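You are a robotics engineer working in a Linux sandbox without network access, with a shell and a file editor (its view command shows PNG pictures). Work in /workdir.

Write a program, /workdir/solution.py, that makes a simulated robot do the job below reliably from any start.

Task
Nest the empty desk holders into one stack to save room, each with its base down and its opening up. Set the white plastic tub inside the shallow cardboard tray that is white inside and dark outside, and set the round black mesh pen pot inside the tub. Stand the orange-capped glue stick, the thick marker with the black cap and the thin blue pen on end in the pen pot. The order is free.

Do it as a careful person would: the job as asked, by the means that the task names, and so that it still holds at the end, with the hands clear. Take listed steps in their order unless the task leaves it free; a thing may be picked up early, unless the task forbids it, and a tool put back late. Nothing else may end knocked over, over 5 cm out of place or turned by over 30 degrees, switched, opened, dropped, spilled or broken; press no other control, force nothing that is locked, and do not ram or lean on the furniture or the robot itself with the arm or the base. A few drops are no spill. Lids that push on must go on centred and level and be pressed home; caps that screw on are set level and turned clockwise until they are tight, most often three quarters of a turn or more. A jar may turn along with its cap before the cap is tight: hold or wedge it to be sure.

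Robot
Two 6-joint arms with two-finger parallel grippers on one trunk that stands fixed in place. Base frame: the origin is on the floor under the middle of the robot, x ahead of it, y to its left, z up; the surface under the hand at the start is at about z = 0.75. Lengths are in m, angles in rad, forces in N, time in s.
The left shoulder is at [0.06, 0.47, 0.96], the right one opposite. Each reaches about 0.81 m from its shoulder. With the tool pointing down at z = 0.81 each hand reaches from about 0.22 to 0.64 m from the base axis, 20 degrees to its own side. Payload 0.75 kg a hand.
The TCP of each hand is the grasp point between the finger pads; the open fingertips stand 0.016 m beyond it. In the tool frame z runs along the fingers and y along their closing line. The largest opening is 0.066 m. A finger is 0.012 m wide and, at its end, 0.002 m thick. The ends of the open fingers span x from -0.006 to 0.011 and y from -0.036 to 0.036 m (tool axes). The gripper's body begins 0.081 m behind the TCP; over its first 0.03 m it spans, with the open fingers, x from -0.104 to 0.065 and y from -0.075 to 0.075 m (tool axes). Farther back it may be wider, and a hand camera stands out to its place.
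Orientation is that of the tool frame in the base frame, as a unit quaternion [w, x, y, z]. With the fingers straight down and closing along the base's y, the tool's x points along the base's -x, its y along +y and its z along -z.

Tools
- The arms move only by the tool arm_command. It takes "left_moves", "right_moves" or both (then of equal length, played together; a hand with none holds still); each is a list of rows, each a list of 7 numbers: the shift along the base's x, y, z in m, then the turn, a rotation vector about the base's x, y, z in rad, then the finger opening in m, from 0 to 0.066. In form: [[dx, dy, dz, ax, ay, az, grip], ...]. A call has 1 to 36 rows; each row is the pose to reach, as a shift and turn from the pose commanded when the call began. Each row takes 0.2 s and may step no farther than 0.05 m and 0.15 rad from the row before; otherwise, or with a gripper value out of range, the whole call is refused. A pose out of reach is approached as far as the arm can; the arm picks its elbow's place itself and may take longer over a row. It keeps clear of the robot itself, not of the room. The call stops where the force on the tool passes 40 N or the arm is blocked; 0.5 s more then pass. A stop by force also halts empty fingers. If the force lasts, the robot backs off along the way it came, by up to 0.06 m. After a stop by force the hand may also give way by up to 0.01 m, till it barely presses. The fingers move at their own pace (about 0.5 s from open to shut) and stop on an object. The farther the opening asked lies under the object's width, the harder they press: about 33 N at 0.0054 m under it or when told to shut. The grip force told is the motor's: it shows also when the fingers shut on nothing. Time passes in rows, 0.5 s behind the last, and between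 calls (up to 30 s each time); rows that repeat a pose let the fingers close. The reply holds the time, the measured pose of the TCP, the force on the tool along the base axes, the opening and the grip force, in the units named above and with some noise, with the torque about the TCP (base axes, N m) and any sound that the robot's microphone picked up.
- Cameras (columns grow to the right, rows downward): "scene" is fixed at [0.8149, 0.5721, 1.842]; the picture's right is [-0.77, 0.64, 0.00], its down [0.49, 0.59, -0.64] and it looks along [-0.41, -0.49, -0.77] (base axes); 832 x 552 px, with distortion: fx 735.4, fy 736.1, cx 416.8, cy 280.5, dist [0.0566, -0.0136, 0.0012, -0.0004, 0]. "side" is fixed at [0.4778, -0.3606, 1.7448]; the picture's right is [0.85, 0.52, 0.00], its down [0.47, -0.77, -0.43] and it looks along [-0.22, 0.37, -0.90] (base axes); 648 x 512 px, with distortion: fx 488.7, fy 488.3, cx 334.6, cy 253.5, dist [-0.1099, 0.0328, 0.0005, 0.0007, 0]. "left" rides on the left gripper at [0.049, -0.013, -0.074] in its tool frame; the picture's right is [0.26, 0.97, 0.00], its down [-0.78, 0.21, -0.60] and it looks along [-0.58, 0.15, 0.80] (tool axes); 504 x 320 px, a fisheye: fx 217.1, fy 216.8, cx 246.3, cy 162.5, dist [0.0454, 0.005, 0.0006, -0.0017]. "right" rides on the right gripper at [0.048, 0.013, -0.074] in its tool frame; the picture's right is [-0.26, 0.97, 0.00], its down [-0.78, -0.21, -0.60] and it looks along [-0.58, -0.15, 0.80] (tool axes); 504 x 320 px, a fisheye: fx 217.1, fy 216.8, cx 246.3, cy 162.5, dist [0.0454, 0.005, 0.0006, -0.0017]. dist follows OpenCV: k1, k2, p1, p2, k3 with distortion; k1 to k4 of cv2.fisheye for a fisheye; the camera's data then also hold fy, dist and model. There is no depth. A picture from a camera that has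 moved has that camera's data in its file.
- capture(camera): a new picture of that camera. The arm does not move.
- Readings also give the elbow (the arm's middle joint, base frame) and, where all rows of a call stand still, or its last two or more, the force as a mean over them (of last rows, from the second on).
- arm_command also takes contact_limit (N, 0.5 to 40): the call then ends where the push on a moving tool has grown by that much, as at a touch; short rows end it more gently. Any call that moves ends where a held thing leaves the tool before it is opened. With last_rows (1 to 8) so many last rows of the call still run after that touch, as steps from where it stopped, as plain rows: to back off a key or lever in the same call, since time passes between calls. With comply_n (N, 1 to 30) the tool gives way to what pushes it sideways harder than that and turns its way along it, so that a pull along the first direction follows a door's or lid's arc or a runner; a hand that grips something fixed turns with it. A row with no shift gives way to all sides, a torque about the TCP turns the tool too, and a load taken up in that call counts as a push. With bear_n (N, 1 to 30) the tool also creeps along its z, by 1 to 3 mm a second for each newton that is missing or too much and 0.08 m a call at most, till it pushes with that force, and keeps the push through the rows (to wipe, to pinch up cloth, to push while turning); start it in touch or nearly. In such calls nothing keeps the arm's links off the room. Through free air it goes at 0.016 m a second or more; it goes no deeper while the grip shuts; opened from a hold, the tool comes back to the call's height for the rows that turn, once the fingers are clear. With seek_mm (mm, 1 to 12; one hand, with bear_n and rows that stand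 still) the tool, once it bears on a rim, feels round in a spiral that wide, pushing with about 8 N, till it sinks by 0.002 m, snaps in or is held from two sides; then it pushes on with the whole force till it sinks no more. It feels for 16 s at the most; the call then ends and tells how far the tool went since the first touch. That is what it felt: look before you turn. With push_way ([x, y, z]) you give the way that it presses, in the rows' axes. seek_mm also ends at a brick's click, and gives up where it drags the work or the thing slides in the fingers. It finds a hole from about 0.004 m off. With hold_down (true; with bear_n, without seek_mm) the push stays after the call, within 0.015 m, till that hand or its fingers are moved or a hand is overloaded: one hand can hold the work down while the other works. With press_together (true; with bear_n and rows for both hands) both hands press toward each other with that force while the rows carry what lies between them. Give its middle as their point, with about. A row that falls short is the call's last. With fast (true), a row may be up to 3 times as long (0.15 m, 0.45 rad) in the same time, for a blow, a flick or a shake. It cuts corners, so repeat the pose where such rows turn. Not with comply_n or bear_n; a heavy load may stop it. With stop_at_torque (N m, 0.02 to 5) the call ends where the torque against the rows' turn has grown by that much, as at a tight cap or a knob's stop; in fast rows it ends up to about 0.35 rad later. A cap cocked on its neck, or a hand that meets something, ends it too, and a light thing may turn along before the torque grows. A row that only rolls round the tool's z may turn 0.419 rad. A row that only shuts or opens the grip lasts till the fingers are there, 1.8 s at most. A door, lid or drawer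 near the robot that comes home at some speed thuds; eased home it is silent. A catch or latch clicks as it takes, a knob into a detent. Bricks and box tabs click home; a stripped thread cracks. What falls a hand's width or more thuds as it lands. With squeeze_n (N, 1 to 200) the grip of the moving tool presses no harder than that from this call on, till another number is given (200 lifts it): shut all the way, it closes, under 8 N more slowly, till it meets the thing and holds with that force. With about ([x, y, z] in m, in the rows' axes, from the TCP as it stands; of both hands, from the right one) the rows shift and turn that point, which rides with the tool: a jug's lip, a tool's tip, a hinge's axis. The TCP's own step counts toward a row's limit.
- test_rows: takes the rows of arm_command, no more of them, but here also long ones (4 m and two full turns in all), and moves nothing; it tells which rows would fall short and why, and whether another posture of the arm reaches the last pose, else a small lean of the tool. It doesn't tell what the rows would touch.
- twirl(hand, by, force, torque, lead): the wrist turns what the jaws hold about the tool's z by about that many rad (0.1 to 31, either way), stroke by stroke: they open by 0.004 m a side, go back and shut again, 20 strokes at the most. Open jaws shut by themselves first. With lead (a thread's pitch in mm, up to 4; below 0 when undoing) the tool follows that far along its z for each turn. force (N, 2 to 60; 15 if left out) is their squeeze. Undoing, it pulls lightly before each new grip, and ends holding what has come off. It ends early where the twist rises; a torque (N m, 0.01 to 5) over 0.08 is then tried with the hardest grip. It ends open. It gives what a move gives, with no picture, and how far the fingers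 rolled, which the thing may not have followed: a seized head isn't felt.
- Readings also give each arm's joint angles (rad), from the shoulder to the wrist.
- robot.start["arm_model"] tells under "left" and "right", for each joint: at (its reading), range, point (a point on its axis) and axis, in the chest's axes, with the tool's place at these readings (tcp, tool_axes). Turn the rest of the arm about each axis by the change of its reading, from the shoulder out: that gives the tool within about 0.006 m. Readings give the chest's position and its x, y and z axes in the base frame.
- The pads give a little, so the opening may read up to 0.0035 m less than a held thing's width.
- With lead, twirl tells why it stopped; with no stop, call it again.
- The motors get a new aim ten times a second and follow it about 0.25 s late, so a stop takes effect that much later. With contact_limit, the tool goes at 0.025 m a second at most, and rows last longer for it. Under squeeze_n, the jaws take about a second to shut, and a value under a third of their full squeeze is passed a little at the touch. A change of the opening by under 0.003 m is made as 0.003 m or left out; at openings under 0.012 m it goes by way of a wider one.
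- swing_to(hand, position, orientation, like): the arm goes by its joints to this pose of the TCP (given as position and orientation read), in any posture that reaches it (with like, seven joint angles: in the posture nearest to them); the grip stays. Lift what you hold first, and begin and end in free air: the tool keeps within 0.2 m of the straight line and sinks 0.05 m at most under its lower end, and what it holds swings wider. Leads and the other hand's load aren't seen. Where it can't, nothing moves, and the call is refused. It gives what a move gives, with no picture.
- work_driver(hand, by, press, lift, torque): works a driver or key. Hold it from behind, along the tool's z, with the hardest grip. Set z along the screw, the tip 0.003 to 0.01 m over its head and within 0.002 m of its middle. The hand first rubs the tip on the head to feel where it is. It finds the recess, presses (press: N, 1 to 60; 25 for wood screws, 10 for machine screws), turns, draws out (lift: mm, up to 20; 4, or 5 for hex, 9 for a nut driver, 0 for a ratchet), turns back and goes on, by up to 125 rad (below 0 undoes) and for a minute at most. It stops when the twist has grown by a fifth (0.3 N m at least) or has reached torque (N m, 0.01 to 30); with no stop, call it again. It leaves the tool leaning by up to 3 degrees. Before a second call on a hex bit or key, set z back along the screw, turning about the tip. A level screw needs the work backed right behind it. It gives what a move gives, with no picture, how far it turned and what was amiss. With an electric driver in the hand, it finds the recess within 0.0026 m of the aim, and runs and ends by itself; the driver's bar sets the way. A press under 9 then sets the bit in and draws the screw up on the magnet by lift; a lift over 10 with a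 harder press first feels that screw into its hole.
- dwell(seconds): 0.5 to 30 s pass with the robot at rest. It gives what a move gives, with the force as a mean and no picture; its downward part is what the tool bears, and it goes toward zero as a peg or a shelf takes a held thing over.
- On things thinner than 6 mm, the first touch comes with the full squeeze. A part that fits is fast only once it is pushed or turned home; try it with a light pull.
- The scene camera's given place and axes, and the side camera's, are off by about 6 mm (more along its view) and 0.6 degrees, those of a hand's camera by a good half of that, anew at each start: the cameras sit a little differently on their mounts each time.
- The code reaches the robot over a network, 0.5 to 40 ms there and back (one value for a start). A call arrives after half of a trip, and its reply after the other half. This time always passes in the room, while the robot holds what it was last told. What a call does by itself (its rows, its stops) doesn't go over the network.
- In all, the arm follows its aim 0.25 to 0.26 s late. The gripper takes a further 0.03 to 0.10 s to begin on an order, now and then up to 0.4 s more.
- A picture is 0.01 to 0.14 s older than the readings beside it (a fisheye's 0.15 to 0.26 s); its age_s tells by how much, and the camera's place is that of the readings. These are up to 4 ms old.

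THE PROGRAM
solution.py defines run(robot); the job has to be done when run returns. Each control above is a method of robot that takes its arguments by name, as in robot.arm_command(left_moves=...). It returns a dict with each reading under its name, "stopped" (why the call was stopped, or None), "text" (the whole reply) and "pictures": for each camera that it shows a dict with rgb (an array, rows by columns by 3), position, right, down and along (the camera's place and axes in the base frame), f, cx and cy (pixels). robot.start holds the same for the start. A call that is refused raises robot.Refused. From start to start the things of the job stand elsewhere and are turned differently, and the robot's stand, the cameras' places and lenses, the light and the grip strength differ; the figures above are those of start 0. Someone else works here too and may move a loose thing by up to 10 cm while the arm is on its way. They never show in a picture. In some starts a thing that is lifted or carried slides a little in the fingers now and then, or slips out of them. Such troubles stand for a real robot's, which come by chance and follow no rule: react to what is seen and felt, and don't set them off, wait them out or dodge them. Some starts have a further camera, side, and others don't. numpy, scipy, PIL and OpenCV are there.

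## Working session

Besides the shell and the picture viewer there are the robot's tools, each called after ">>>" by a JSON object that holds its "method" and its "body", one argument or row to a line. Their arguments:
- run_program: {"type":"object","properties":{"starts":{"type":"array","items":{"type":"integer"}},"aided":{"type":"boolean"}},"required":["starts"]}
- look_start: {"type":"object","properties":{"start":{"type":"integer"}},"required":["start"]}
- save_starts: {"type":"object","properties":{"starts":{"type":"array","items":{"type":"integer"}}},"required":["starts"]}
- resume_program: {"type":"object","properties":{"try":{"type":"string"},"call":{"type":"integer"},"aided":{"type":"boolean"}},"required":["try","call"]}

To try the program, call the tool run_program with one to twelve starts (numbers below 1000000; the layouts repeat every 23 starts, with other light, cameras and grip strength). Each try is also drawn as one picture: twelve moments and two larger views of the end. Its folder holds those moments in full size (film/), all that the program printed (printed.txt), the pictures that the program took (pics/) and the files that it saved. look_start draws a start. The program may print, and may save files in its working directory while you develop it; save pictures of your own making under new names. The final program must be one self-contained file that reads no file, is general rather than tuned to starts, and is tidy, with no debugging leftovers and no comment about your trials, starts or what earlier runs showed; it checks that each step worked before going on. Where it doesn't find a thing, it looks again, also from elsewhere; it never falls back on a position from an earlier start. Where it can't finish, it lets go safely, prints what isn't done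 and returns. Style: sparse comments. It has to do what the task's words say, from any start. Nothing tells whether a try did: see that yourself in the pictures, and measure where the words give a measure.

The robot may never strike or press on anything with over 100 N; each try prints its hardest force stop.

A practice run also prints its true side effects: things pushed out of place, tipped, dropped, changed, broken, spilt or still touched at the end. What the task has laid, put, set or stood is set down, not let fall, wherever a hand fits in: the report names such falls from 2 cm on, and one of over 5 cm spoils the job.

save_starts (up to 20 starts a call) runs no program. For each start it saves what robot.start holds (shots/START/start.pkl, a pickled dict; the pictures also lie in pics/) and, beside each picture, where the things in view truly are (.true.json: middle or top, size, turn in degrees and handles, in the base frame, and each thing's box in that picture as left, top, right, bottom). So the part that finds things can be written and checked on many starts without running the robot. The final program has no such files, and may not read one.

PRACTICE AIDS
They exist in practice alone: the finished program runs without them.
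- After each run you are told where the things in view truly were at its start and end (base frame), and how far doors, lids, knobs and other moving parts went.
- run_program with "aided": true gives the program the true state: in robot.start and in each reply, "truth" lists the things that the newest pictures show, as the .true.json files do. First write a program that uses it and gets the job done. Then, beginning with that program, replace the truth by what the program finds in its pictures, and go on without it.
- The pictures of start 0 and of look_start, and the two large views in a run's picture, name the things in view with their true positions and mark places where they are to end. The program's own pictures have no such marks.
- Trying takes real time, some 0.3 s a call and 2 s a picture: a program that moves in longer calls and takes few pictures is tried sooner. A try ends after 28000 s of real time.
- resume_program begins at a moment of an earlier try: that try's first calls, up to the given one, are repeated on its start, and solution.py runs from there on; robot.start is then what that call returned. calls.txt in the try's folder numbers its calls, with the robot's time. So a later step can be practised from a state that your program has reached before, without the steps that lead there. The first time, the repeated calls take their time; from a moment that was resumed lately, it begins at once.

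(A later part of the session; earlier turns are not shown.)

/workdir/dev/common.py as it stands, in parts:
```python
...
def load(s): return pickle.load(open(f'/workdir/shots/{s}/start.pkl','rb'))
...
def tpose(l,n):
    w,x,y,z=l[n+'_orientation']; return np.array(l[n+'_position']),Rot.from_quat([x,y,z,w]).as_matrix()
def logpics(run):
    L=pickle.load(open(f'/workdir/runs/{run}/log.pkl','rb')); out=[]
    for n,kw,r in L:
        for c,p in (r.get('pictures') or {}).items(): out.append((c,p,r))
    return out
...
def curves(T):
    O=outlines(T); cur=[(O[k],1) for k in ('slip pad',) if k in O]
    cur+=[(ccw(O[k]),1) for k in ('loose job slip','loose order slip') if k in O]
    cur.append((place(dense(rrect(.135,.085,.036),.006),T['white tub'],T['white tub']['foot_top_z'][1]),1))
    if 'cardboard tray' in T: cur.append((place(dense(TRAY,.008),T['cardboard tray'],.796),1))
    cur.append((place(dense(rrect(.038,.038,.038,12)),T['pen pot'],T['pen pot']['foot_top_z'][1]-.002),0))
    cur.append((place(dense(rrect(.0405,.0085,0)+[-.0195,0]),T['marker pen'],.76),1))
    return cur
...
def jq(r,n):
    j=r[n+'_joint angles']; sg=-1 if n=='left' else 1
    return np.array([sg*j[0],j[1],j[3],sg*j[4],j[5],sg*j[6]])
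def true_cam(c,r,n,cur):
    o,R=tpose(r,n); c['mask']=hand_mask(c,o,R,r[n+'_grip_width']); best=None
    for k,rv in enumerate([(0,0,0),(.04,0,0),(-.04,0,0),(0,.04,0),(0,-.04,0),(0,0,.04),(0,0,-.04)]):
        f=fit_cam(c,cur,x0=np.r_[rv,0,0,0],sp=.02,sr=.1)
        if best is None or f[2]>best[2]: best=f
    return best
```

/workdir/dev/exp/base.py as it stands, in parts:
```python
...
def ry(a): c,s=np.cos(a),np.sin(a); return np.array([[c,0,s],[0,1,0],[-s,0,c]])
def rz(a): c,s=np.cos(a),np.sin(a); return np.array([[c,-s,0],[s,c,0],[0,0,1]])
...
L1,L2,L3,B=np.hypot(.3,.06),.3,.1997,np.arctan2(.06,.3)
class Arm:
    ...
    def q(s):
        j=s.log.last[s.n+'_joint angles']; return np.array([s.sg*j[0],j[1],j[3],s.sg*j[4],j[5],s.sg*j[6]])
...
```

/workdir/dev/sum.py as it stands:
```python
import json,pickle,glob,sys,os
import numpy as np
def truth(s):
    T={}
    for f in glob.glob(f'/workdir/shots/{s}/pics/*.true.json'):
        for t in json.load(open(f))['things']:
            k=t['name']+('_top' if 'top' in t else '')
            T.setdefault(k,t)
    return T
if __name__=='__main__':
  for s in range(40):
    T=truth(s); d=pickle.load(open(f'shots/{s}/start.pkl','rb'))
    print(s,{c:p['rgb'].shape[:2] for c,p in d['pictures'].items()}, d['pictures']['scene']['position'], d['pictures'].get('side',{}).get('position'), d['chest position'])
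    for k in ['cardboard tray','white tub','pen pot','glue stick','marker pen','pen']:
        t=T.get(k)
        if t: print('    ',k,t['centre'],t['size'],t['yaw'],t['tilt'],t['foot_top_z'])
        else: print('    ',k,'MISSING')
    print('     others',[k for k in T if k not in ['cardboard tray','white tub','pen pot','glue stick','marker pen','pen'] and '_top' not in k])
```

>>> {"method": "run_program", "body": {
  "starts": [3,4,7,13,20,24],
  "aided": true
}}

```text
start 3: the program ran to its end; ended at 82 s after 55 calls; force stops 0; side effects: none; picture: runs/004_start3/film.png
truly, at the start (base frame, m): white tub middle [0.357, -0.268, 0.8], turned 176.0 degrees; cardboard tray top [0.459, -0.001, 0.751], turned -90.0 degrees; pen pot middle [0.272, 0.334, 0.799], turned -174.0 degrees; white tub top [0.357, -0.268, 0.753], turned 176.0 degrees; glue stick middle [0.559, 0.173, 0.798], turned 4.0 degrees; pen pot top [0.272, 0.334, 0.754], turned -174.0 degrees; marker pen middle [0.524, 0.274, 0.759], turned 76.0 degrees; pen middle [0.404, 0.325, 0.755], turned -140.0 degrees; rubber stamp middle [0.497, 0.399, 0.789], turned -100.0 degrees; loose job slip middle [0.313, 0.451, 0.751], its own corners [[0.278, 0.505, 0.75], [0.274, 0.4, 0.75], [0.347, 0.397, 0.75], [0.352, 0.502, 0.75]], 100% lying open; ink pad middle [0.468, 0.508, 0.757], turned -88.0 degrees; cardboard tray middle [0.451, 0.002, 0.773], turned -90.0 degrees; ink pad lid middle [0.542, 0.51, 0.755], turned to 178.0 degrees (shut 0.0, open 178.0); slip pad middle [0.617, 0.298, 0.754], turned -85.0 degrees; loose order slip middle [0.623, 0.434, 0.75], its own corners [[0.585, 0.486, 0.75], [0.586, 0.381, 0.75], [0.66, 0.382, 0.75], [0.659, 0.487, 0.75]], 100%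 lying open
truly, at the end (base frame, m): white tub middle [0.357, -0.268, 0.8], turned 176.0 degrees; cardboard tray top [0.459, -0.001, 0.751], turned -90.0 degrees; pen pot middle [0.272, 0.334, 0.799], turned -174.0 degrees; white tub top [0.357, -0.268, 0.753], turned 176.0 degrees; glue stick middle [0.559, 0.173, 0.798], turned 4.0 degrees; pen pot top [0.272, 0.334, 0.754], turned -174.0 degrees; marker pen middle [0.524, 0.274, 0.759], turned 76.0 degrees; pen middle [0.404, 0.325, 0.755], turned -140.0 degrees; loose job slip middle [0.313, 0.451, 0.751], its own corners [[0.278, 0.505, 0.75], [0.274, 0.4, 0.75], [0.347, 0.397, 0.75], [0.352, 0.502, 0.75]], 100% lying open; paper scrap middle [0.417, -0.491, 0.752], turned 160.0 degrees; paper scrap middle [0.437, -0.506, 0.751], turned -131.0 degrees; ink pad middle [0.468, 0.508, 0.757], turned -88.0 degrees; paper scrap middle [0.441, -0.484, 0.753], turned -171.0 degrees; paper scrap middle [0.438, -0.445, 0.752], turned 178.0 degrees; rubber stamp middle [0.497, 0.399, 0.789], turned -100.0 degrees; ink pad lid middle [0.542, 0.51, 0.755], turned to 178.0 degrees (shut 0.0, open 178.0)
truly, parts that move: ink pad lid turns from 0 (shut) to 178 (open) degrees: 178 at the start, 178 to 178 on the way, 178 at the end; stapler arm turns from 0 (shut) to 5 (open) degrees: -0 at the start, -0 to -0 on the way, -0 at the end
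[0.5  0.3  0.95] err [ 0.2  0.2 -0.2] [ 0.3319 -0.0889 -0.1285] q [-0.37   0.424  1.346  0.005  1.37  -2.986] F [-20.1, 6.4, -5.1] None
left joint [0.42 0.3  1.  ] err [ 5.7 -1.1 -7.8] [0.0817 1.8636 1.2398] q [-0.431  0.187  1.559 -0.012  1.424 -1.847] F [17.4, -7.1, 1.4] None
left joint [0.4  0.3  0.95] err [-1.9 -0.6 13.8] [-1.1044 -1.0504 -1.5213] q [-0.703  0.323  1.574  0.461  1.625 -2.318] F [0.9, -1.1, 5.0] None
left joint [0.4  0.25 0.92] err [ -2.3   0.6 -13.1] [ 1.028   1.3771 -0.0083] q [-0.635  0.056  2.1    0.215  0.604 -0.438] F [13.1, -10.9, -3.1] None
left joint [0.27 0.24 0.93] err [0.1 4.4 0.7] [ 1.1459 -0.5729  0.1146] q [-0.834 -0.061  2.091  0.024  1.122 -0.846] F [1.5, -0.1, -10.6] None
left joint [0.3 0.3 1.1] err [ 3.3 -7.  -1.4] [-0.2292  0.3438  0.2292] q [-0.625 -0.185  1.648 -0.005  1.682 -0.63 ] F [-0.8, -0.7, -10.1] None
left joint [0.3  0.5  1.05] err [0.8 1.2 7.9] [-1.7187 -0.2292  0.1146] q [ 0.154 -0.384  1.965 -0.03   1.562  0.154] F [13.7, 1.2, 7.0] None
right joint [ 0.3 -0.3  1.1] err [-2.1  0.6  2.1] [-0.4467 -1.1674  0.1541] q [ 0.569 -0.127  1.583  0.08   1.82   0.581] F [-10.1, -6.7, -10.0] None
right joint [ 0.3  -0.1   1.05] err [ 0.  -1.5 -2.6] [-0.1593  0.9033  0.1687] q [0.988 0.29  1.227 0.01  1.637 0.635] F [-10.3, -15.2, -6.5] None
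right joint [ 0.33 -0.3   0.95] err [ 0.1  3.5 -4.7] [-0.573   0.2292  0.1146] q [ 0.574 -0.044  2.016 -0.007  1.178  0.574] F [10.7, 7.4, 0.2] None
right joint [ 0.42 -0.25  1.05] err [-0.2 -1.8  4.4] [ 1.0224  1.4565 -0.2274] q [ 0.532  0.22   1.304  0.028  1.63  -0.86 ] F [-15.9, -8.6, -8.1] None
right joint [ 0.4  -0.15  1.  ] err [  2.9  -1.6 -12. ] [-1.5013  0.677  -0.1441] q [ 0.677  0.108  1.761  0.232  0.822 -0.489] F [13.9, 10.8, 1.7] None
right joint [ 0.42 -0.1   1.  ] err [-2.3 -0.8 11. ] [-1.1688  2.8071  0.776 ] q [ 0.773  0.234  1.501  0.091  0.935 -2.759] F [-8.2, -8.6, -1.9] None
right joint [ 0.42 -0.2   1.05] err [1.  0.7 0.6] [-1.2005  0.7082 -0.0219] q [ 0.648  0.342  1.136 -0.009  1.686  2.04 ] F [-18.2, -10.7, -10.2] None
right joint [ 0.33 -0.1   0.98] err [  1.2  -0.3 -12.4] [-1.4026  1.7878 -0.7628] q [ 1.03   0.298  1.497 -0.222  1.255  1.098] F [11.0, 16.2, 1.7] None
right joint [ 0.3 -0.2  1.1] err [2.9 3.  0.5] [ 0.8607  1.6542 -0.0142] q [0.827 0.035 1.395 0.031 1.721 0.133] F [-0.2, 1.1, -8.9] None
right joint [ 0.3  -0.55  1.05] err [-2.4 -3.1 11.8] [ 1.375  -0.8021  0.4583] q [-0.358 -0.358  1.93   0.024  1.566 -0.365] F [12.4, -2.2, 7.3] None

start 4: the program ran to its end; ended at 82 s after 55 calls; force stops 0; side effects: none; picture: runs/004_start4/film.png
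truly, at the start (base frame, m): white tub middle [0.501, -0.282, 0.8], turned -176.0 degrees; cardboard tray top [0.439, -0.007, 0.751], turned -93.0 degrees; pen pot middle [0.251, 0.3, 0.799], turned -60.0 degrees; white tub top [0.501, -0.282, 0.753], turned -176.0 degrees; glue stick middle [0.392, 0.233, 0.798], turned -90.0 degrees; pen pot top [0.251, 0.3, 0.754], turned -60.0 degrees; marker pen middle [0.586, 0.169, 0.759], turned 163.0 degrees; pen middle [0.422, 0.359, 0.755], turned 78.0 degrees; rubber stamp middle [0.496, 0.391, 0.789], turned -103.0 degrees; loose job slip middle [0.315, 0.455, 0.751], its own corners [[0.283, 0.511, 0.75], [0.273, 0.406, 0.75], [0.347, 0.4, 0.75], [0.356, 0.504, 0.75]], 100% lying open; cardboard tray middle [0.431, -0.003, 0.773], turned -93.0 degrees; slip pad middle [0.611, 0.284, 0.754], turned -88.0 degrees; ink pad middle [0.472, 0.501, 0.757], turned -91.0 degrees; ink pad lid middle [0.547, 0.5, 0.755], turned to 178.0 degrees (shut 0.0, open 178.0); loose order slip middle [0.623, 0.423, 0.75], its own corners [[0.588, 0.477, 0.75], [0.584, 0.372, 0.75], [0.658, 0.369, 0.75], [0.662, 0.474, 0.75]], 100% lying open
truly, at the end (base frame, m): white tub middle [0.501, -0.282, 0.8], turned -176.0 degrees; cardboard tray top [0.439, -0.007, 0.751], turned -93.0 degrees; pen pot middle [0.251, 0.3, 0.799], turned -60.0 degrees; white tub top [0.501, -0.282, 0.753], turned -176.0 degrees; glue stick middle [0.392, 0.233, 0.798], turned -90.0 degrees; pen pot top [0.251, 0.3, 0.754], turned -60.0 degrees; marker pen middle [0.586, 0.169, 0.759], turned 163.0 degrees; pen middle [0.422, 0.359, 0.755], turned 78.0 degrees; loose job slip middle [0.315, 0.455, 0.751], its own corners [[0.283, 0.511, 0.75], [0.273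, 0.406, 0.75], [0.347, 0.4, 0.75], [0.356, 0.504, 0.75]], 100% lying open; paper scrap middle [0.373, -0.491, 0.752], turned 157.0 degrees; paper scrap middle [0.391, -0.507, 0.751], turned -133.0 degrees; paper scrap middle [0.397, -0.485, 0.753], turned -174.0 degrees; paper scrap middle [0.396, -0.446, 0.752], turned 176.0 degrees; ink pad middle [0.472, 0.501, 0.757], turned -91.0 degrees; rubber stamp middle [0.496, 0.391, 0.789], turned -103.0 degrees; stapler arm middle [0.554, -0.593, 0.79], turned to -0.0 degrees (shut 0.0, open 5.0)
truly, parts that move: ink pad lid turns from 0 (shut) to 178 (open) degrees: 178 at the start, 178 to 178 on the way, 178 at the end; stapler arm turns from 0 (shut) to 5 (open) degrees: -0 at the start, -0 to -0 on the way, -0 at the end; staple magazine slides from 0 (shut) to 60 (open) mm: 0 at the start, 0 to 0 on the way, 0 at the end
 0.3  0.95] err [ 1.6 -0.5  0.3] [ 0.2215 -0.0593  0.2036] q [-0.37   0.429  1.337  0.003  1.375 -2.991] F [0.6, -0.9, 2.7] None
left joint [0.42 0.3  1.  ] err [ 3.3  1.  -9.7] [-0.0797  1.8769  0.5937] q [-0.428  0.178  1.576 -0.016  1.417 -1.831] F [17.1, -7.4, 1.4] None
left joint [0.4  0.3  0.95] err [-4.   0.4 12.3] [-0.6932 -0.5821 -1.1183] q [-0.703  0.325  1.58   0.459  1.63  -2.323] F [-10.9, 10.5, -1.8] None
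left joint [0.4  0.25 0.92] err [  0.8   0.1 -10.1] [0.797  1.7841 0.28  ] q [-0.627  0.061  2.08   0.19   0.623 -0.415] F [13.7, -11.4, -1.6] None
left joint [0.27 0.24 0.93] err [-0.9  0.5  4.1] [ 0.4584 -0.9167 -0.2292] q [-0.843 -0.068  2.084  0.019  1.122 -0.845] F [5.5, -4.8, -6.3] None
left joint [0.3 0.3 1.1] err [ 3.2 -3.4 -6.1] [0.2292 0.3438 0.3438] q [-0.618 -0.192  1.669 -0.002  1.67  -0.625] F [0.8, -1.0, -10.4] None
left joint [0.3  0.5  1.05] err [ 2.9  3.2 10.2] [-1.6042  0.1146 -0.    ] q [ 0.157 -0.372  1.946 -0.028  1.574  0.159] F [12.2, 0.1, 6.9] None
right joint [ 0.3 -0.3  1.1] err [ 0.  -1.4 -1.2] [-0.3325 -1.0532  0.1441] q [ 0.56  -0.126  1.592  0.08   1.81   0.571] F [-10.2, -8.3, -10.6] None
right joint [ 0.3  -0.1   1.05] err [-0.3  0.3 -1.5] [-0.6436  0.3518  0.1487] q [0.997 0.295 1.213 0.    1.648 0.646] F [-9.5, -16.2, -6.3] None
right joint [ 0.33 -0.3   0.95] err [-1.   2.2 -5.6] [-0.1146  0.6875 -0.1146] q [ 0.567 -0.045  2.021  0.005  1.178  0.565] F [13.2, 9.6, 0.0] None
right joint [ 0.42 -0.25  1.05] err [ 0.  -0.6  6.1] [ 1.2568  1.3537 -0.1395] q [ 0.534  0.22   1.299  0.03   1.632 -0.86 ] F [-14.4, -7.4, -8.5] None
right joint [ 0.4  -0.15  1.  ] err [  1.7   0.6 -13.9] [-1.3245  1.0348 -0.0374] q [ 0.681  0.112  1.761  0.239  0.819 -0.489] F [14.3, 11.8, 1.4] None
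right joint [ 0.42 -0.1   1.  ] err [-1.6 -1.7 13.6] [-0.838   2.9925  0.7541] q [ 0.768  0.232  1.499  0.099  0.941 -2.768] F [-12.1, -13.4, -5.3] None
right joint [ 0.42 -0.2   1.05] err [ 0.3 -1.   0.8] [-1.0392  0.7224 -0.1834] q [ 0.644  0.335  1.145 -0.007  1.681  2.042] F [-14.7, -11.9, -9.4] None
right joint [ 0.33 -0.1   0.98] err [  0.7   0.1 -13.2] [-1.4326  1.7878 -0.5355] q [ 1.03   0.3    1.497 -0.222  1.255  1.096] F [10.9, 17.6, 1.5] None
right joint [ 0.3 -0.2  1.1] err [4.2 4.5 1.4] [ 0.9298  1.8022 -0.2296] q [0.824 0.044 1.381 0.035 1.728 0.134] F [-0.2, 1.5, -8.7] None
right joint [ 0.3  -0.55  1.05] err [-2.1 -3.2 13. ] [ 1.0313 -1.0313  0.2292] q [-0.354 -0.361  1.929  0.023  1.564 -0.36 ] F [12.8, -4.0, 7.4] None

start 7: the program ran to its end; ended at 83 s after 55 calls; force stops 0; side effects: none; picture: runs/004_start7/film.png
truly, at the start (base frame, m): white tub middle [0.392, -0.231, 0.8], turned 179.0 degrees; cardboard tray top [0.426, -0.031, 0.751], turned -91.0 degrees; pen pot middle [0.356, 0.249, 0.799], turned -8.0 degrees; white tub top [0.392, -0.231, 0.753], turned 179.0 degrees; glue stick middle [0.485, 0.279, 0.798], turned -54.0 degrees; pen pot top [0.356, 0.249, 0.754], turned -8.0 degrees; marker pen middle [0.574, 0.131, 0.759], turned -7.0 degrees; pen middle [0.432, 0.259, 0.755], turned -91.0 degrees; cardboard tray middle [0.418, -0.028, 0.773], turned -91.0 degrees; rubber stamp middle [0.469, 0.368, 0.789], turned -101.0 degrees; loose job slip middle [0.285, 0.422, 0.751], its own corners [[0.251, 0.476, 0.75], [0.245, 0.371, 0.75], [0.319, 0.367, 0.75], [0.325, 0.472, 0.75]], 100% lying open; slip pad middle [0.587, 0.266, 0.754], turned -86.0 degrees; ink pad middle [0.441, 0.477, 0.757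], turned -89.0 degrees; ink pad lid middle [0.515, 0.479, 0.755], turned to 178.0 degrees (shut 0.0, open 178.0); loose order slip middle [0.595, 0.4, 0.75], its own corners [[0.558, 0.453, 0.75], [0.558, 0.348, 0.75], [0.631, 0.348, 0.75], [0.632, 0.453, 0.75]], 100% lying open
truly, at the end (base frame, m): white tub middle [0.392, -0.231, 0.8], turned 179.0 degrees; cardboard tray top [0.426, -0.031, 0.751], turned -91.0 degrees; pen pot middle [0.356, 0.249, 0.799], turned -8.0 degrees; white tub top [0.392, -0.231, 0.753], turned 179.0 degrees; glue stick middle [0.485, 0.279, 0.798], turned -54.0 degrees; pen pot top [0.356, 0.249, 0.754], turned -8.0 degrees; marker pen middle [0.574, 0.131, 0.759], turned -7.0 degrees; pen middle [0.432, 0.259, 0.755], turned -91.0 degrees; loose job slip middle [0.285, 0.422, 0.751], its own corners [[0.251, 0.476, 0.75], [0.245, 0.371, 0.75], [0.319, 0.367, 0.75], [0.325, 0.472, 0.75]], 100% lying open; paper scrap middle [0.378, -0.521, 0.752], turned 159.0 degrees; paper scrap middle [0.397, -0.537, 0.751], turned -131.0 degrees; paper scrap middle [0.402, -0.515, 0.753], turned -172.0 degrees; paper scrap middle [0.399, -0.476, 0.752], turned 178.0 degrees; ink pad middle [0.441, 0.477, 0.757], turned -89.0 degrees; rubber stamp middle [0.469, 0.368, 0.789], turned -101.0 degrees; ink pad lid middle [0.515, 0.479, 0.755], turned to 178.0 degrees (shut 0.0, open 178.0)
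truly, parts that move: ink pad lid turns from 0 (shut) to 178 (open) degrees: 178 at the start, 178 to 178 on the way, 178 at the end; stapler arm turns from 0 (shut) to 5 (open) degrees: -0 at the start, -0 to -0 on the way, -0 at the end; staple magazine slides from 0 (shut) to 60 (open) mm: 0 at the start, 0 to 0 on the way, 0 at the end
 0.95] err [-1.1  0.2 -0.5] [ 0.3699  0.4944 -0.1583] q [-0.37   0.428  1.342  0.003  1.381 -2.985] F [-17.2, 6.3, -1.7] None
left joint [0.42 0.3  1.  ] err [ 7.5 -0.3 -9.4] [-0.5189  1.5103  0.9911] q [-0.424  0.185  1.566 -0.021  1.41  -1.833] F [18.2, -6.7, 2.1] None
left joint [0.4  0.3  0.95] err [-4.  -0.1 13.8] [-0.7945 -0.7406 -1.4226] q [-0.707  0.321  1.58   0.461  1.63  -2.32 ] F [-3.2, 3.2, 2.8] None
left joint [0.4  0.25 0.92] err [ -1.8  -0.1 -11.7] [ 1.028   1.3771 -0.0083] q [-0.635  0.056  2.096  0.209  0.609 -0.435] F [11.4, -10.5, -3.2] None
left joint [0.27 0.24 0.93] err [-0.5  3.9  0.6] [ 1.0313 -0.3438  0.2292] q [-0.834 -0.061  2.091  0.017  1.122 -0.845] F [0.5, 1.2, -9.6] None
left joint [0.3 0.3 1.1] err [ 3.7 -7.  -0.3] [-0.2292  0.3438  0.3438] q [-0.625 -0.183  1.642 -0.007  1.686 -0.63 ] F [0.0, -2.0, -9.0] None
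left joint [0.3  0.5  1.05] err [1.1 2.7 9.3] [-1.6042 -0.3438 -0.2292] q [ 0.157 -0.382  1.958 -0.028  1.566  0.162] F [13.3, 0.9, 6.7] None
right joint [ 0.3 -0.3  1.1] err [-1.5 -4.2  1.6] [-0.2084 -1.2817  0.2483] q [ 0.555 -0.136  1.595  0.079  1.815  0.564] F [-11.1, -7.4, -11.5] None
right joint [ 0.3  -0.1   1.05] err [-0.5  1.4 -1.4] [-0.743   0.9157  0.1487] q [0.995 0.304 1.201 0.007 1.658 0.644] F [-10.6, -17.1, -7.3] None
right joint [ 0.33 -0.3   0.95] err [ 0.   5.1 -5.4] [-0.2292  0.1146 -0.2292] q [ 0.576 -0.042  2.018 -0.002  1.171  0.581] F [13.9, 9.1, 1.5] None
right joint [ 0.42 -0.25  1.05] err [-1.2 -3.6  3.8] [ 1.2576  1.3545 -0.2274] q [ 0.529  0.211  1.318  0.03   1.621 -0.864] F [-17.3, -8.8, -11.1] None
right joint [ 0.4  -0.15  1.  ] err [  3.   -0.3 -12.1] [-1.8298  0.7433 -0.07  ] q [ 0.681  0.113  1.752  0.227  0.827 -0.483] F [15.1, 10.5, 2.5] None
right joint [ 0.42 -0.1   1.  ] err [-2.6 -1.1 10.3] [-1.158   3.1049  0.4677] q [ 0.771  0.234  1.504  0.094  0.935 -2.758] F [-13.4, -13.7, -6.4] None
right joint [ 0.42 -0.2   1.05] err [ 0.8 -0.4  1.3] [-1.2889  0.7823  0.2274] q [ 0.646  0.342  1.134 -0.007  1.689  2.037] F [-18.8, -14.5, -10.5] None
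right joint [ 0.33 -0.1   0.98] err [  2.7   0.5 -13.4] [-1.1604  1.7878 -0.8465] q [ 1.026  0.302  1.497 -0.22   1.25   1.098] F [12.3, 19.4, 2.6] None
right joint [ 0.3 -0.2  1.1] err [1.3 2.4 2.9] [ 0.636   1.9392 -0.2296] q [0.827 0.037 1.384 0.033 1.737 0.138] F [-1.9, -0.9, -11.0] None
right joint [ 0.3  -0.55  1.05] err [ 0.3 -3.3 12. ] [ 0.9167 -1.0313  0.3438] q [-0.349 -0.353  1.923  0.021  1.56  -0.356] F [13.0, -3.6, 6.8] None

start 13: the program ran to its end; ended at 82 s after 55 calls; force stops 0; side effects: none; picture: runs/004_start13/film.png
truly, at the start (base frame, m): white tub middle [0.472, -0.224, 0.8], turned -163.0 degrees; cardboard tray top [0.421, 0.043, 0.751], turned -83.0 degrees; pen pot middle [0.222, 0.354, 0.799], turned -135.0 degrees; white tub top [0.472, -0.224, 0.753], turned -163.0 degrees; glue stick middle [0.253, 0.188, 0.798], turned -126.0 degrees; pen pot top [0.222, 0.354, 0.754], turned -135.0 degrees; marker pen middle [0.453, 0.261, 0.759], turned 118.0 degrees; pen middle [0.401, 0.367, 0.755], turned -178.0 degrees; rubber stamp middle [0.407, 0.444, 0.789], turned -93.0 degrees; ink pad middle [0.364, 0.549, 0.757], turned -81.0 degrees; cardboard tray middle [0.412, 0.044, 0.773], turned -83.0 degrees; slip pad middle [0.539, 0.359, 0.754], turned -78.0 degrees; ink pad lid middle [0.437, 0.56, 0.755], turned to 178.0 degrees (shut 0.0, open 178.0); loose job slip middle [0.213, 0.504, 0.751], its own corners [[0.172, 0.553, 0.75], [0.181, 0.448, 0.75], [0.255, 0.455, 0.75], [0.246, 0.559, 0.75]], 100% lying open; loose order slip middle [0.523, 0.527, 0.75], its own corners [[0.479, 0.573, 0.75], [0.494, 0.47, 0.75], [0.567, 0.48, 0.75], [0.552, 0.584, 0.75]], 100% lying open; paper scrap middle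 [0.453, -0.369, 0.752], turned -174.0 degrees
truly, at the end (base frame, m): white tub middle [0.472, -0.224, 0.8], turned -163.0 degrees; cardboard tray top [0.421, 0.043, 0.751], turned -83.0 degrees; pen pot middle [0.222, 0.354, 0.799], turned -135.0 degrees; white tub top [0.472, -0.224, 0.753], turned -163.0 degrees; glue stick middle [0.253, 0.188, 0.798], turned -126.0 degrees; pen pot top [0.222, 0.354, 0.754], turned -135.0 degrees; marker pen middle [0.453, 0.261, 0.759], turned 118.0 degrees; pen middle [0.401, 0.367, 0.755], turned -178.0 degrees; rubber stamp middle [0.407, 0.444, 0.789], turned -93.0 degrees; ink pad middle [0.364, 0.549, 0.757], turned -81.0 degrees; loose job slip middle [0.213, 0.504, 0.751], its own corners [[0.172, 0.553, 0.75], [0.181, 0.448, 0.75], [0.255, 0.455, 0.75], [0.246, 0.559, 0.75]], 100% lying open; ink pad lid middle [0.437, 0.56, 0.755], turned to 178.0 degrees (shut 0.0, open 178.0); paper scrap middle [0.438, -0.417, 0.752], turned 167.0 degrees; paper scrap middle [0.459, -0.43, 0.751], turned -123.0 degrees; paper scrap middle [0.461, -0.407, 0.753], turned -164.0 degrees; loose order slip middle [0.523, 0.527, 0.75], its own corners [[0.479, 0.573, 0.75], [0.494, 0.47, 0.75], [0.567, 0.48, 0.75], [0.552, 0.584, 0.75]], 100% lying open
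truly, parts that move: ink pad lid turns from 0 (shut) to 178 (open) degrees: 178 at the start, 178 to 178 on the way, 178 at the end; stapler arm turns from 0 (shut) to 5 (open) degrees: -0 at the start, -0 to -0 on the way, -0 at the end; staple carrier turns from 0 (shut) to 10 (open) degrees: -0 at the start, -0 to -0 on the way, -0 at the end; staple magazine slides from 0 (shut) to 60 (open) mm: 0 at the start, 0 to 0 on the way, 0 at the end; punch lever turns from 0 (shut) to 17 (open) degrees: -0 at the start, -0 to -0 on the way, -0 at the end; punch pins slides from 0 (shut) to 9 (open) mm: -0 at the start, -0 to -0 on the way, -0 at the end
oint [0.5  0.3  0.95] err [0.9 0.1 0.2] [0.3618 0.0217 0.0929] q [-0.37   0.428  1.339  0.007  1.377 -2.991] F [-17.0, 6.0, -4.0] None
left joint [0.42 0.3  1.  ] err [ 4.6 -1.2 -6.9] [-0.0938  1.7157  0.7552] q [-0.431  0.18   1.564 -0.016  1.424 -1.838] F [15.5, -7.1, 0.5] None
left joint [0.4  0.3  0.95] err [-1.9  0.8 11.7] [-0.7945 -0.838  -1.1136] q [-0.702  0.326  1.578  0.461  1.625 -2.321] F [-0.1, 1.3, 3.4] None
left joint [0.4  0.25 0.92] err [ -3.    0.7 -12.5] [ 0.9859  1.4978 -0.2574] q [-0.634  0.054  2.098  0.201  0.611 -0.421] F [10.1, -9.5, -2.0] None
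left joint [0.27 0.24 0.93] err [3.2 2.1 4. ] [ 1.2604 -0.6875  0.2292] q [-0.834 -0.056  2.072  0.026  1.134 -0.848] F [0.7, -0.5, -9.1] None
left joint [0.3 0.3 1.1] err [ 2.7 -6.9 -1.7] [-0.4584  0.1146  0.2292] q [-0.625 -0.192  1.655 -0.009  1.674 -0.628] F [0.5, -1.3, -7.3] None
left joint [0.3  0.5  1.05] err [-2.8  4.4  6. ] [-1.8333 -0.1146 -0.1146] q [ 0.169 -0.393  1.977 -0.031  1.56   0.173] F [10.4, 0.1, 6.1] None
right joint [ 0.3 -0.3  1.1] err [ 1.9 -5.9  4.1] [-0.645  -1.0532  0.5165] q [ 0.546 -0.124  1.574  0.075  1.833  0.552] F [-8.8, -6.9, -9.1] None
right joint [ 0.3  -0.1   1.05] err [-4.2  1.1 -1.3] [-0.1194  0.6772 -0.1898] q [1.    0.288 1.223 0.01  1.639 0.654] F [-8.7, -14.4, -5.3] None
right joint [ 0.33 -0.3   0.95] err [ 2.   4.8 -4. ] [-0.5729  0.5729  0.1146] q [ 0.572 -0.033  2.002 -0.002  1.187  0.571] F [12.3, 8.6, 0.7] None
right joint [ 0.42 -0.25  1.05] err [ 0.  -2.7  1.2] [ 1.2578  1.3547 -0.0659] q [ 0.527  0.216  1.318  0.031  1.616 -0.866] F [-14.7, -7.0, -7.2] None
right joint [ 0.4  -0.15  1.  ] err [  1.4  -0.3 -12.1] [-1.4898  1.1005 -0.1036] q [ 0.679  0.108  1.759  0.234  0.824 -0.485] F [13.8, 9.7, 1.1] None
right joint [ 0.42 -0.1   1.  ] err [-0.6 -2.  10. ] [-0.9472  2.9738  0.7315] q [ 0.766  0.236  1.504  0.101  0.932 -2.773] F [-10.3, -11.3, -3.2] None
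right joint [ 0.42 -0.2   1.05] err [0.8 2.1 0.5] [-0.9514  0.6487 -0.0219] q [ 0.649  0.344  1.134 -0.007  1.682  2.046] F [-15.2, -11.3, -8.4] None
right joint [ 0.33 -0.1   0.98] err [  1.4  -1.2 -13.7] [-1.3036  1.5602 -0.634 ] q [ 1.03   0.295  1.508 -0.227  1.244  1.1  ] F [10.1, 17.2, 2.0] None
right joint [ 0.3 -0.2  1.1] err [-0.8  4.8  3.1] [ 0.675   1.8309 -0.1219] q [0.838 0.037 1.384 0.031 1.735 0.147] F [5.5, 6.2, -1.0] None
right joint [ 0.3  -0.55  1.05] err [ 2.9 -2.3 10.1] [ 1.0313 -0.9167  0.1146] q [-0.344 -0.344  1.923  0.021  1.553 -0.346] F [12.3, -1.9, 6.0] None

start 20: the program ran to its end; ended at 84 s after 55 calls; force stops 0; side effects: none; picture: runs/004_start20/film.png
truly, at the start (base frame, m): white tub middle [0.474, -0.262, 0.8], turned -11.0 degrees; cardboard tray top [0.497, -0.009, 0.751], turned -89.0 degrees; pen pot middle [0.244, 0.254, 0.799], turned -140.0 degrees; white tub top [0.474, -0.262, 0.753], turned -11.0 degrees; glue stick middle [0.448, 0.153, 0.798], turned -154.0 degrees; pen pot top [0.244, 0.254, 0.754], turned -140.0 degrees; marker pen middle [0.527, 0.283, 0.759], turned 35.0 degrees; pen middle [0.393, 0.34, 0.755], turned 84.0 degrees; rubber stamp middle [0.525, 0.392, 0.789], turned -99.0 degrees; cardboard tray middle [0.489, -0.006, 0.773], turned -89.0 degrees; ink pad middle [0.493, 0.5, 0.757], turned -87.0 degrees; loose job slip middle [0.339, 0.472, 0.751], its own corners [[0.303, 0.525, 0.75], [0.301, 0.42, 0.75], [0.375, 0.419, 0.75], [0.377, 0.524, 0.75]], 100% lying open; ink pad lid middle [0.567, 0.504, 0.755], turned to 178.0 degrees (shut 0.0, open 178.0); slip pad middle [0.647, 0.294, 0.754], turned -84.0 degrees; loose order slip middle [0.649, 0.463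, 0.75], its own corners [[0.61, 0.514, 0.75], [0.614, 0.409, 0.75], [0.688, 0.412, 0.75], [0.684, 0.517, 0.75]], 100% lying open; letter tray middle [0.845, 0.412, 0.782], turned -176.0 degrees
truly, at the end (base frame, m): white tub middle [0.474, -0.262, 0.8], turned -11.0 degrees; cardboard tray top [0.497, -0.009, 0.751], turned -89.0 degrees; pen pot middle [0.244, 0.254, 0.799], turned -140.0 degrees; white tub top [0.474, -0.262, 0.753], turned -11.0 degrees; glue stick middle [0.448, 0.153, 0.798], turned -154.0 degrees; pen pot top [0.244, 0.254, 0.754], turned -140.0 degrees; marker pen middle [0.527, 0.283, 0.759], turned 35.0 degrees; pen middle [0.393, 0.34, 0.755], turned 84.0 degrees; loose job slip middle [0.339, 0.472, 0.751], its own corners [[0.303, 0.525, 0.75], [0.301, 0.42, 0.75], [0.375, 0.419, 0.75], [0.377, 0.524, 0.75]], 100% lying open; ink pad middle [0.493, 0.5, 0.757], turned -87.0 degrees; paper scrap middle [0.467, -0.467, 0.752], turned 161.0 degrees; paper scrap middle [0.487, -0.482, 0.751], turned -129.0 degrees; rubber stamp middle [0.525, 0.392, 0.789], turned -99.0 degrees; paper scrap middle [0.491, -0.459, 0.753], turned -170.0 degrees; paper scrap middle [0.487, -0.421, 0.752], turned 180.0 degrees; ink pad lid middle [0.567, 0.504, 0.755], turned to 178.0 degrees (shut 0.0, open 178.0)
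truly, parts that move: ink pad lid turns from 0 (shut) to 178 (open) degrees: 178 at the start, 178 to 178 on the way, 178 at the end; stapler arm turns from 0 (shut) to 5 (open) degrees: -0 at the start, -0 to -0 on the way, -0 at the end
 joint [0.5  0.3  0.95] err [ 0.3  0.3 -0.4] [ 0.0593  0.2213 -0.0178] q [-0.368  0.428  1.342 -0.     1.375 -2.986] F [-17.0, 5.6, -3.2] None
left joint [0.42 0.3  1.  ] err [ 4.2 -1.8 -9.7] [-0.0202  1.6292  0.8295] q [-0.435  0.182  1.571 -0.014  1.414 -1.841] F [16.7, -7.1, 0.3] None
left joint [0.4  0.3  0.95] err [-2.1  0.4 13.9] [-1.2056 -1.2003 -1.3131] q [-0.702  0.318  1.578  0.459  1.621 -2.318] F [0.3, 0.3, 4.7] None
left joint [0.4  0.25 0.92] err [ -3.9   1.7 -12.9] [1.1369 1.4958 0.1414] q [-0.637  0.052  2.103  0.213  0.609 -0.44 ] F [12.4, -9.3, -2.6] None
left joint [0.27 0.24 0.93] err [1.  3.  2.9] [ 1.2604 -1.1458  0.    ] q [-0.841 -0.063  2.084  0.033  1.126 -0.853] F [2.1, 0.6, -8.5] None
left joint [0.3 0.3 1.1] err [ 4.  -6.7  0.3] [-0.3438  0.4584  0.1146] q [-0.62  -0.182  1.639 -0.01   1.689 -0.621] F [0.9, -2.5, -8.1] None
left joint [0.3  0.5  1.05] err [-1.6  2.1  4.6] [-1.6042 -0.2292  0.1146] q [ 0.157 -0.391  1.981 -0.028  1.553  0.157] F [12.0, -0.1, 6.4] None
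right joint [ 0.3 -0.3  1.1] err [-2.2 -5.1  1.6] [-0.2083 -1.0532  0.2483] q [ 0.553 -0.138  1.595  0.08   1.819  0.564] F [-10.1, -7.6, -9.2] None
right joint [ 0.3  -0.1   1.05] err [ 0.7 -0.3 -1.3] [-0.478   0.7304 -0.3027] q [0.991 0.297 1.213 0.007 1.648 0.646] F [-9.2, -15.9, -6.8] None
right joint [ 0.33 -0.3   0.95] err [-3.7  3.4 -3.2] [-0.3438  0.5729  0.3438] q [ 0.578 -0.052  2.021  0.     1.187  0.571] F [11.4, 8.6, 1.4] None
right joint [ 0.42 -0.25  1.05] err [1.6 1.7 2.8] [ 1.2425  1.1921 -0.3008] q [ 0.536  0.229  1.297  0.03   1.625 -0.853] F [-15.4, -7.4, -8.1] None
right joint [ 0.4  -0.15  1.  ] err [  4.2  -0.9 -12.4] [-1.553   0.8689  0.1583] q [ 0.674  0.113  1.752  0.236  0.826 -0.496] F [14.9, 9.9, 1.7] None
right joint [ 0.42 -0.1   1.  ] err [-2.1 -2.5 10.9] [-1.0488  3.1236  0.4903] q [ 0.768  0.23   1.508  0.096  0.934 -2.761] F [-11.3, -12.3, -5.3] None
right joint [ 0.42 -0.2   1.05] err [ 0.8  0.7 -0.1] [-1.2891  0.7824  0.0659] q [ 0.648  0.344  1.136 -0.009  1.686  2.04 ] F [-14.5, -10.1, -7.7] None
right joint [ 0.33 -0.1   0.98] err [  1.9   0.1 -11.8] [-0.9032  1.7878 -1.0439] q [ 1.026  0.298  1.497 -0.218  1.251  1.101] F [11.1, 17.0, 1.6] None
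right joint [ 0.3 -0.2  1.1] err [2.2 2.2 4.5] [0.4988 1.6447 0.2403] q [0.829 0.037 1.379 0.028 1.74  0.131] F [-1.7, 0.7, -8.8] None
right joint [ 0.3  -0.55  1.05] err [-3.3 -2.3 10.1] [ 1.0313 -1.1458  0.    ] q [-0.353 -0.367  1.941  0.023  1.555 -0.354] F [11.3, -1.9, 6.4] None

start 24: the program ran to its end; ended at 81 s after 55 calls; force stops 0; side effects: none; picture: runs/004_start24/film.png
truly, at the start (base frame, m): white tub middle [0.312, -0.397, 0.8], turned -2.0 degrees; cardboard tray top [0.417, -0.127, 0.751], turned -97.0 degrees; pen pot middle [0.285, 0.212, 0.799], turned -111.0 degrees; white tub top [0.312, -0.397, 0.753], turned -2.0 degrees; glue stick middle [0.502, 0.137, 0.798], turned 147.0 degrees; pen pot top [0.285, 0.212, 0.754], turned -111.0 degrees; marker pen middle [0.566, 0.05, 0.759], turned 0.0 degrees; pen middle [0.445, 0.201, 0.755], turned 172.0 degrees; cardboard tray middle [0.409, -0.124, 0.773], turned -97.0 degrees; rubber stamp middle [0.499, 0.265, 0.789], turned -107.0 degrees; loose job slip middle [0.323, 0.344, 0.751], its own corners [[0.294, 0.402, 0.75], [0.278, 0.298, 0.75], [0.351, 0.287, 0.75], [0.367, 0.39, 0.75]], 100% lying open; slip pad middle [0.607, 0.152, 0.754], turned -92.0 degrees; ink pad middle [0.483, 0.377, 0.757], turned -95.0 degrees; ink pad lid middle [0.557, 0.371, 0.755], turned to 178.0 degrees (shut 0.0, open 178.0); loose order slip middle [0.629, 0.292, 0.75], its own corners [[0.597, 0.348, 0.75], [0.586, 0.244, 0.75], [0.66, 0.236, 0.75], [0.671, 0.341, 0.75]], 100% lying open; paper scrap middle [0.346, -0.56, 0.752], turned 172.0 degrees
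truly, at the end (base frame, m): white tub middle [0.312, -0.397, 0.8], turned -2.0 degrees; cardboard tray top [0.417, -0.127, 0.751], turned -97.0 degrees; pen pot middle [0.285, 0.212, 0.799], turned -111.0 degrees; white tub top [0.312, -0.397, 0.753], turned -2.0 degrees; glue stick middle [0.502, 0.137, 0.798], turned 147.0 degrees; pen pot top [0.285, 0.212, 0.754], turned -111.0 degrees; marker pen middle [0.566, 0.05, 0.759], turned 0.0 degrees; pen middle [0.445, 0.201, 0.755], turned 172.0 degrees; paper scrap middle [0.346, -0.56, 0.752], turned 172.0 degrees; paper scrap middle [0.32, -0.603, 0.752], turned 153.0 degrees; paper scrap middle [0.345, -0.599, 0.753], turned -178.0 degrees; paper scrap middle [0.338, -0.621, 0.751], turned -137.0 degrees; loose job slip middle [0.323, 0.344, 0.751], its own corners [[0.294, 0.402, 0.75], [0.278, 0.298, 0.75], [0.351, 0.287, 0.75], [0.367, 0.39, 0.75]], 100% lying open; stapler arm middle [0.495, -0.717, 0.79], turned to -0.0 degrees (shut 0.0, open 5.0); ink pad middle [0.483, 0.377, 0.757], turned -95.0 degrees; staple magazine middle [0.497, -0.701, 0.774], slid to 0.0 (shut 0.0, open 0.06)
truly, parts that move: ink pad lid turns from 0 (shut) to 178 (open) degrees: 178 at the start, 178 to 178 on the way, 178 at the end; stapler arm turns from 0 (shut) to 5 (open) degrees: -0 at the start, -0 to -0 on the way, -0 at the end; staple magazine slides from 0 (shut) to 60 (open) mm: 0 at the start, 0 to 0 on the way, 0 at the end; punch lever turns from 0 (shut) to 17 (open) degrees: -0 at the start, -0 to -0 on the way, -0 at the end
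0.5  0.3  0.95] err [ 0.4  0.4 -0.4] [ 0.2511  0.0514 -0.2689] q [-0.368  0.426  1.344  0.003  1.374 -2.985] F [-14.3, 5.0, -2.1] None
left joint [0.42 0.3  1.  ] err [ 5.1  0.  -8.8] [-0.3288  1.8174  0.5937] q [-0.428  0.18   1.571 -0.019  1.415 -1.831] F [18.6, -7.7, 3.3] None
left joint [0.4  0.3  0.95] err [-1.6 -1.4 14.5] [-0.9494 -1.5053 -1.1544] q [-0.705  0.323  1.573  0.463  1.627 -2.328] F [-0.1, 1.3, 4.3] None
left joint [0.4  0.25 0.92] err [ -2.7   0.8 -13.2] [ 1.2333  1.1129 -0.061 ] q [-0.639  0.056  2.103  0.223  0.604 -0.445] F [13.0, -11.1, -1.2] None
left joint [0.27 0.24 0.93] err [0.7 3.3 0.8] [ 1.1459 -0.8021  0.1146] q [-0.838 -0.059  2.087  0.026  1.121 -0.85 ] F [0.3, 1.2, -10.0] None
left joint [0.3 0.3 1.1] err [ 2.6 -5.6 -2.7] [-0.4584  0.8021  0.2292] q [-0.616 -0.188  1.655 -0.016  1.682 -0.621] F [-0.7, -0.5, -10.4] None
left joint [0.3  0.5  1.05] err [ 2.1  2.4 11.3] [-1.4896 -0.5729 -0.2292] q [ 0.155 -0.384  1.953 -0.028  1.567  0.161] F [13.3, 1.9, 7.7] None
right joint [ 0.3 -0.3  1.1] err [-2.8 -3.3 -1. ] [-0.0942 -0.8247  0.2383] q [ 0.555 -0.136  1.604  0.086  1.812  0.565] F [-9.1, -6.7, -9.2] None
right joint [ 0.3  -0.1   1.05] err [0.2 0.2 0.3] [-0.438   0.5045 -0.077 ] q [0.993 0.295 1.208 0.003 1.651 0.646] F [-10.2, -13.9, -6.4] None
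right joint [ 0.33 -0.3   0.95] err [-1.2  4.  -3.5] [-0.4584  0.8021 -0.2292] q [ 0.574 -0.042  2.009  0.002  1.192  0.574] F [11.3, 8.2, 0.6] None
right joint [ 0.42 -0.25  1.05] err [ 0.4 -0.8  2.4] [ 1.4193  1.3406 -0.0659] q [ 0.531  0.22   1.309  0.033  1.62  -0.864] F [-14.9, -8.4, -8.4] None
right joint [ 0.4  -0.15  1.  ] err [  2.6  -1.4 -11.3] [-1.4973  0.7728  0.1435] q [ 0.675  0.108  1.758  0.237  0.827 -0.496] F [13.2, 10.2, 2.0] None
right joint [ 0.42 -0.1   1.  ] err [-2.4 -2.1  9.4] [-1.01    2.9045  0.452 ] q [ 0.771  0.23   1.513  0.093  0.925 -2.759] F [-11.9, -10.2, -5.1] None
right joint [ 0.42 -0.2   1.05] err [0.6 0.3 1.5] [-1.3905  1.0172 -0.3448] q [ 0.648  0.346  1.127 -0.009  1.696  2.047] F [-15.5, -11.6, -8.7] None
right joint [ 0.33 -0.1   0.98] err [  1.9  -0.6 -12.2] [-1.0228  1.674  -0.1346] q [ 1.026  0.295  1.504 -0.218  1.244  1.086] F [10.6, 15.3, 2.1] None
right joint [ 0.3 -0.2  1.1] err [1.6 2.6 2.6] [ 0.3518  1.7129 -0.3763] q [0.831 0.037 1.384 0.026 1.735 0.143] F [-2.1, 1.2, -8.8] None
right joint [ 0.3  -0.55  1.05] err [ 0.9 -1.1 11.7] [ 0.9167 -1.1459  0.2292] q [-0.342 -0.354  1.927  0.023  1.557 -0.347] F [11.7, -2.9, 6.7] None
```

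```bash
cd /workdir/dev; cat > t2.py <<'E'
from common import *
data={}
for run in sorted(os.path.basename(f) for f in glob.glob('/workdir/runs/00[34]_*')):
    s=int(run.split('start')[1]); T=truth(s); cur=curves(T)
    for n,c,r in logpics(run):
        if n not in('left','right'): continue
        x,(Rc,pc),cnt,sd=true_cam(c,r,n,cur); o,R=tpose(r,n)
        if cnt>110 and np.degrees(sd[:3]).max()<.5: data.setdefault((s,n),[]).append(dict(q=jq(r,n),x=x,sd=sd,o=o,R=R,pc=np.array(c['position']),F=r[n+'_ft_force'],Tq=r[n+'_wrist_torque']))
pickle.dump(data,open('caldata.pkl','wb'))
E
time python3 t2.py; cat > t3.py <<'E'
from common import *
sys.path.insert(0,'exp'); from base import rx,ry,rz,L1,L2,L3,B
data=pickle.load(open('caldata.pkl','rb'))
def axes(q,n):
    sh=np.array([.06,.47 if n=='left' else -.47,.96]); A=rz(q[0]); F=A@ry(q[1]+q[2]); G=F@rz(q[3]); R=G@ry(q[4])
    e=sh+L1*(A@ry(q[1]+B))[:,2]; w=e+L2*F[:,2]
    return np.array([[0,0,1],A[:,1],A[:,1],F[:,2],G[:,1],R[:,2]]),np.array([sh,sh,e,w,w,w])
def grav(d,n):
    ax,pt=axes(d['q'],n); e,w=pt[2],pt[3]; cs=[((pt[1]+e)/2,.8,1),((e+w)/2,.7,2),(w+.1*d['R'][:,2]-.01*d['R'][:,0],.7,5)]
    return np.array([sum(ax[j]@np.cross(c-pt[j],[0,0,-9.8*m]) for c,m,l in cs if j<=l) for j in range(6)])
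def design(d,n):
    ax,pt=axes(d['q'],n); J=np.vstack([ax.T,np.cross(ax,d['pc']-pt).T])
    M=np.zeros((6,6)); M[:3,:3]=d['R']; M[3:,3:]=d['R']
    Tt=np.zeros((6,3)); Tt[:3]=d['R']; Tt[3:]=np.cross(d['R'].T,d['pc']-d['o']).T
    g=grav(d,n)
    return dict(J=J,M=M,S=(J*g)[:,1:5],Bk=(J*np.sign(g))[:,3:5],T=Tt,W=np.vstack([np.zeros((3,3)),np.eye(3)]))
pri=dict(J=[.02]*3+[.04]*3,M=[.006]*3+[.003]*3,S=[.003,.003,.02,.02],Bk=[.01]*2,T=[.05]*3,W=[.005]*3)
if __name__=='__main__':
  for keys in (['J','M'],['J','M','T'],['J','M','S'],['J','M','S','T'],['J','M','S','W'],['J','M','S','Bk']):
    tot=[];print(keys)
    for (s,n),ds in data.items():
        A=np.vstack([np.hstack([design(d,n)[k] for k in keys]) for d in ds]); y=np.concatenate([d['x'] for d in ds]); w=1/np.concatenate([np.hypot(d['sd'],[.002]*3+[.001]*3) for d in ds]); p=np.concatenate([pri[k] for k in keys])
        r=least_squares(lambda x:np.r_[(A@x-y)*w,x/p],np.zeros(len(p)),loss='soft_l1',x_scale=p); x=r.x; e=(A@x-y).reshape(-1,6); tot.append(e)
        if keys in(['J','M','S'],): print(s,n,len(ds),np.degrees(x[:9]).round(1),(x[9:12]*1e3).round(1),np.degrees(x[12:]).round(2),'res',np.degrees(np.median(abs(e[:,:3]))).round(2),(np.median(abs(e[:,3:]))*1e3).round(1))
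    e=np.vstack(tot); print('   rms',np.degrees(np.percentile(abs(e[:,:3]),[50,90],axis=0)).round(2).ravel(),(np.percentile(abs(e[:,3:]),[50,90],axis=0)*1e3).round(1).ravel())
E
python3 t3.py
```

```text
['J', 'M']
   rms [0.12 0.17 0.12 0.54 0.71 0.41] [1.3 1.1 1.  4.5 3.7 2.6]
['J', 'M', 'T']
   rms [0.11 0.17 0.12 0.55 0.73 0.41] [1.3 1.1 1.  4.5 3.6 2.7]
['J', 'M', 'S']
2 right 5 [ 1.2 -1.9  1.1 -0.8 -2.7 -2.2  0.2  0.2 -0.1] [ 1.4  4.5 -1.8] [0.09 0.05 0.82 0.18] res 0.02 1.2
2 left 14 [-0.2 -1.   0.2 -0.4 -1.1 -1.1  0.1  0.4 -0. ] [ 1.4  1.8 -0.4] [0.04 0.11 1.4  1.23] res 0.19 1.3
13 right 8 [ 0.2  1.4 -0.7 -2.1  1.7 -4.5  0.  -0.2 -0. ] [-12.2  -3.2   4. ] [-0.13 -0.03  0.65  0.18] res 0.08 0.7
13 left 15 [ 1.2  2.7 -2.3 -0.6  3.1  0.6  0.1  0.  -0. ] [-2.9  4.  -2.2] [-0.17  0.01  0.05  0.17] res 0.12 1.1
20 right 10 [ 0.8  0.3 -0.2 -2.4 -0.4  1.5 -0.   0.1 -0. ] [-1.   4.5 -0.1] [-0.01 -0.03  0.08  0.32] res 0.09 0.6
20 left 15 [ 0.3  0.3 -0.1 -0.6  0.   1.2 -0.   0.5  0. ] [ 2.8  1.1 -4. ] [-0.   -0.03  0.37 -0.61] res 0.15 1.4
24 right 10 [-0.3 -0.5 -0.3  0.5  0.9 -0.4  0.2 -0.3  0. ] [ 4.3 -1.2 -2.6] [ 0.03 -0.01  0.33  0.54] res 0.09 0.7
24 left 13 [-0.4 -1.2  0.9 -0.3 -2.1  1.3  0.3  0.3  0. ] [-2.2  2.7  0.7] [0.05 0.06 1.04 0.16] res 0.12 1.4
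3 right 9 [-1.9  0.4 -0.3  3.5  1.9 -0.8  0.1  0.2  0. ] [-3.5 -2.6  0.4] [-0.15 -0.02  0.14  0.63] res 0.23 0.5
3 left 15 [ 0.2  1.1 -1.4  0.6  1.9  0.4  0.3  0.3 -0. ] [-2.1  3.4 -1.9] [-0.01  0.03  0.    0.29] res 0.14 1.3
4 right 9 [-0.5  1.  -0.2  0.2  1.2 -0.7 -0.3 -0.1 -0. ] [-2.7  2.6 -0.4] [-0.15 -0.01 -0.05  0.79] res 0.1 0.6
4 left 15 [-0.8  0.3 -0.6  2.3  0.1  0.8  0.3  0.1 -0. ] [ 1.1  2.7 -0.5] [ 0.04  0.03  0.1  -0.09] res 0.11 1.1
7 right 9 [ 0.1  1.1 -0.3 -1.2  1.3 -1.3 -0.   0.1 -0. ] [ 1.2  0.6 -3.5] [-0.14 -0.02 -0.55  0.29] res 0.15 1.1
7 left 15 [-1.5 -0.8  0.5  2.8 -2.2 -0.1  0.1 -0.2  0. ] [-2.7  0.3 -1.2] [0.08 0.05 0.98 0.04] res 0.14 0.9
   rms [0.11 0.13 0.11 0.48 0.67 0.41] [1.2 1.1 0.8 4.5 3.5 2.4]
['J', 'M', 'S', 'T']
   rms [0.1  0.13 0.11 0.47 0.68 0.4 ] [1.2 1.1 0.8 4.5 3.5 2.4]
['J', 'M', 'S', 'W']
   rms [0.09 0.13 0.11 0.39 0.58 0.34] [1.1 0.7 0.6 3.7 2.5 2.2]
['J', 'M', 'S', 'Bk']
   rms [0.11 0.13 0.1  0.5  0.68 0.41] [1.3 1.1 0.8 4.6 3.7 2.2]
real	0m39.601s
user	0m39.619s
sys	0m0.112s
```

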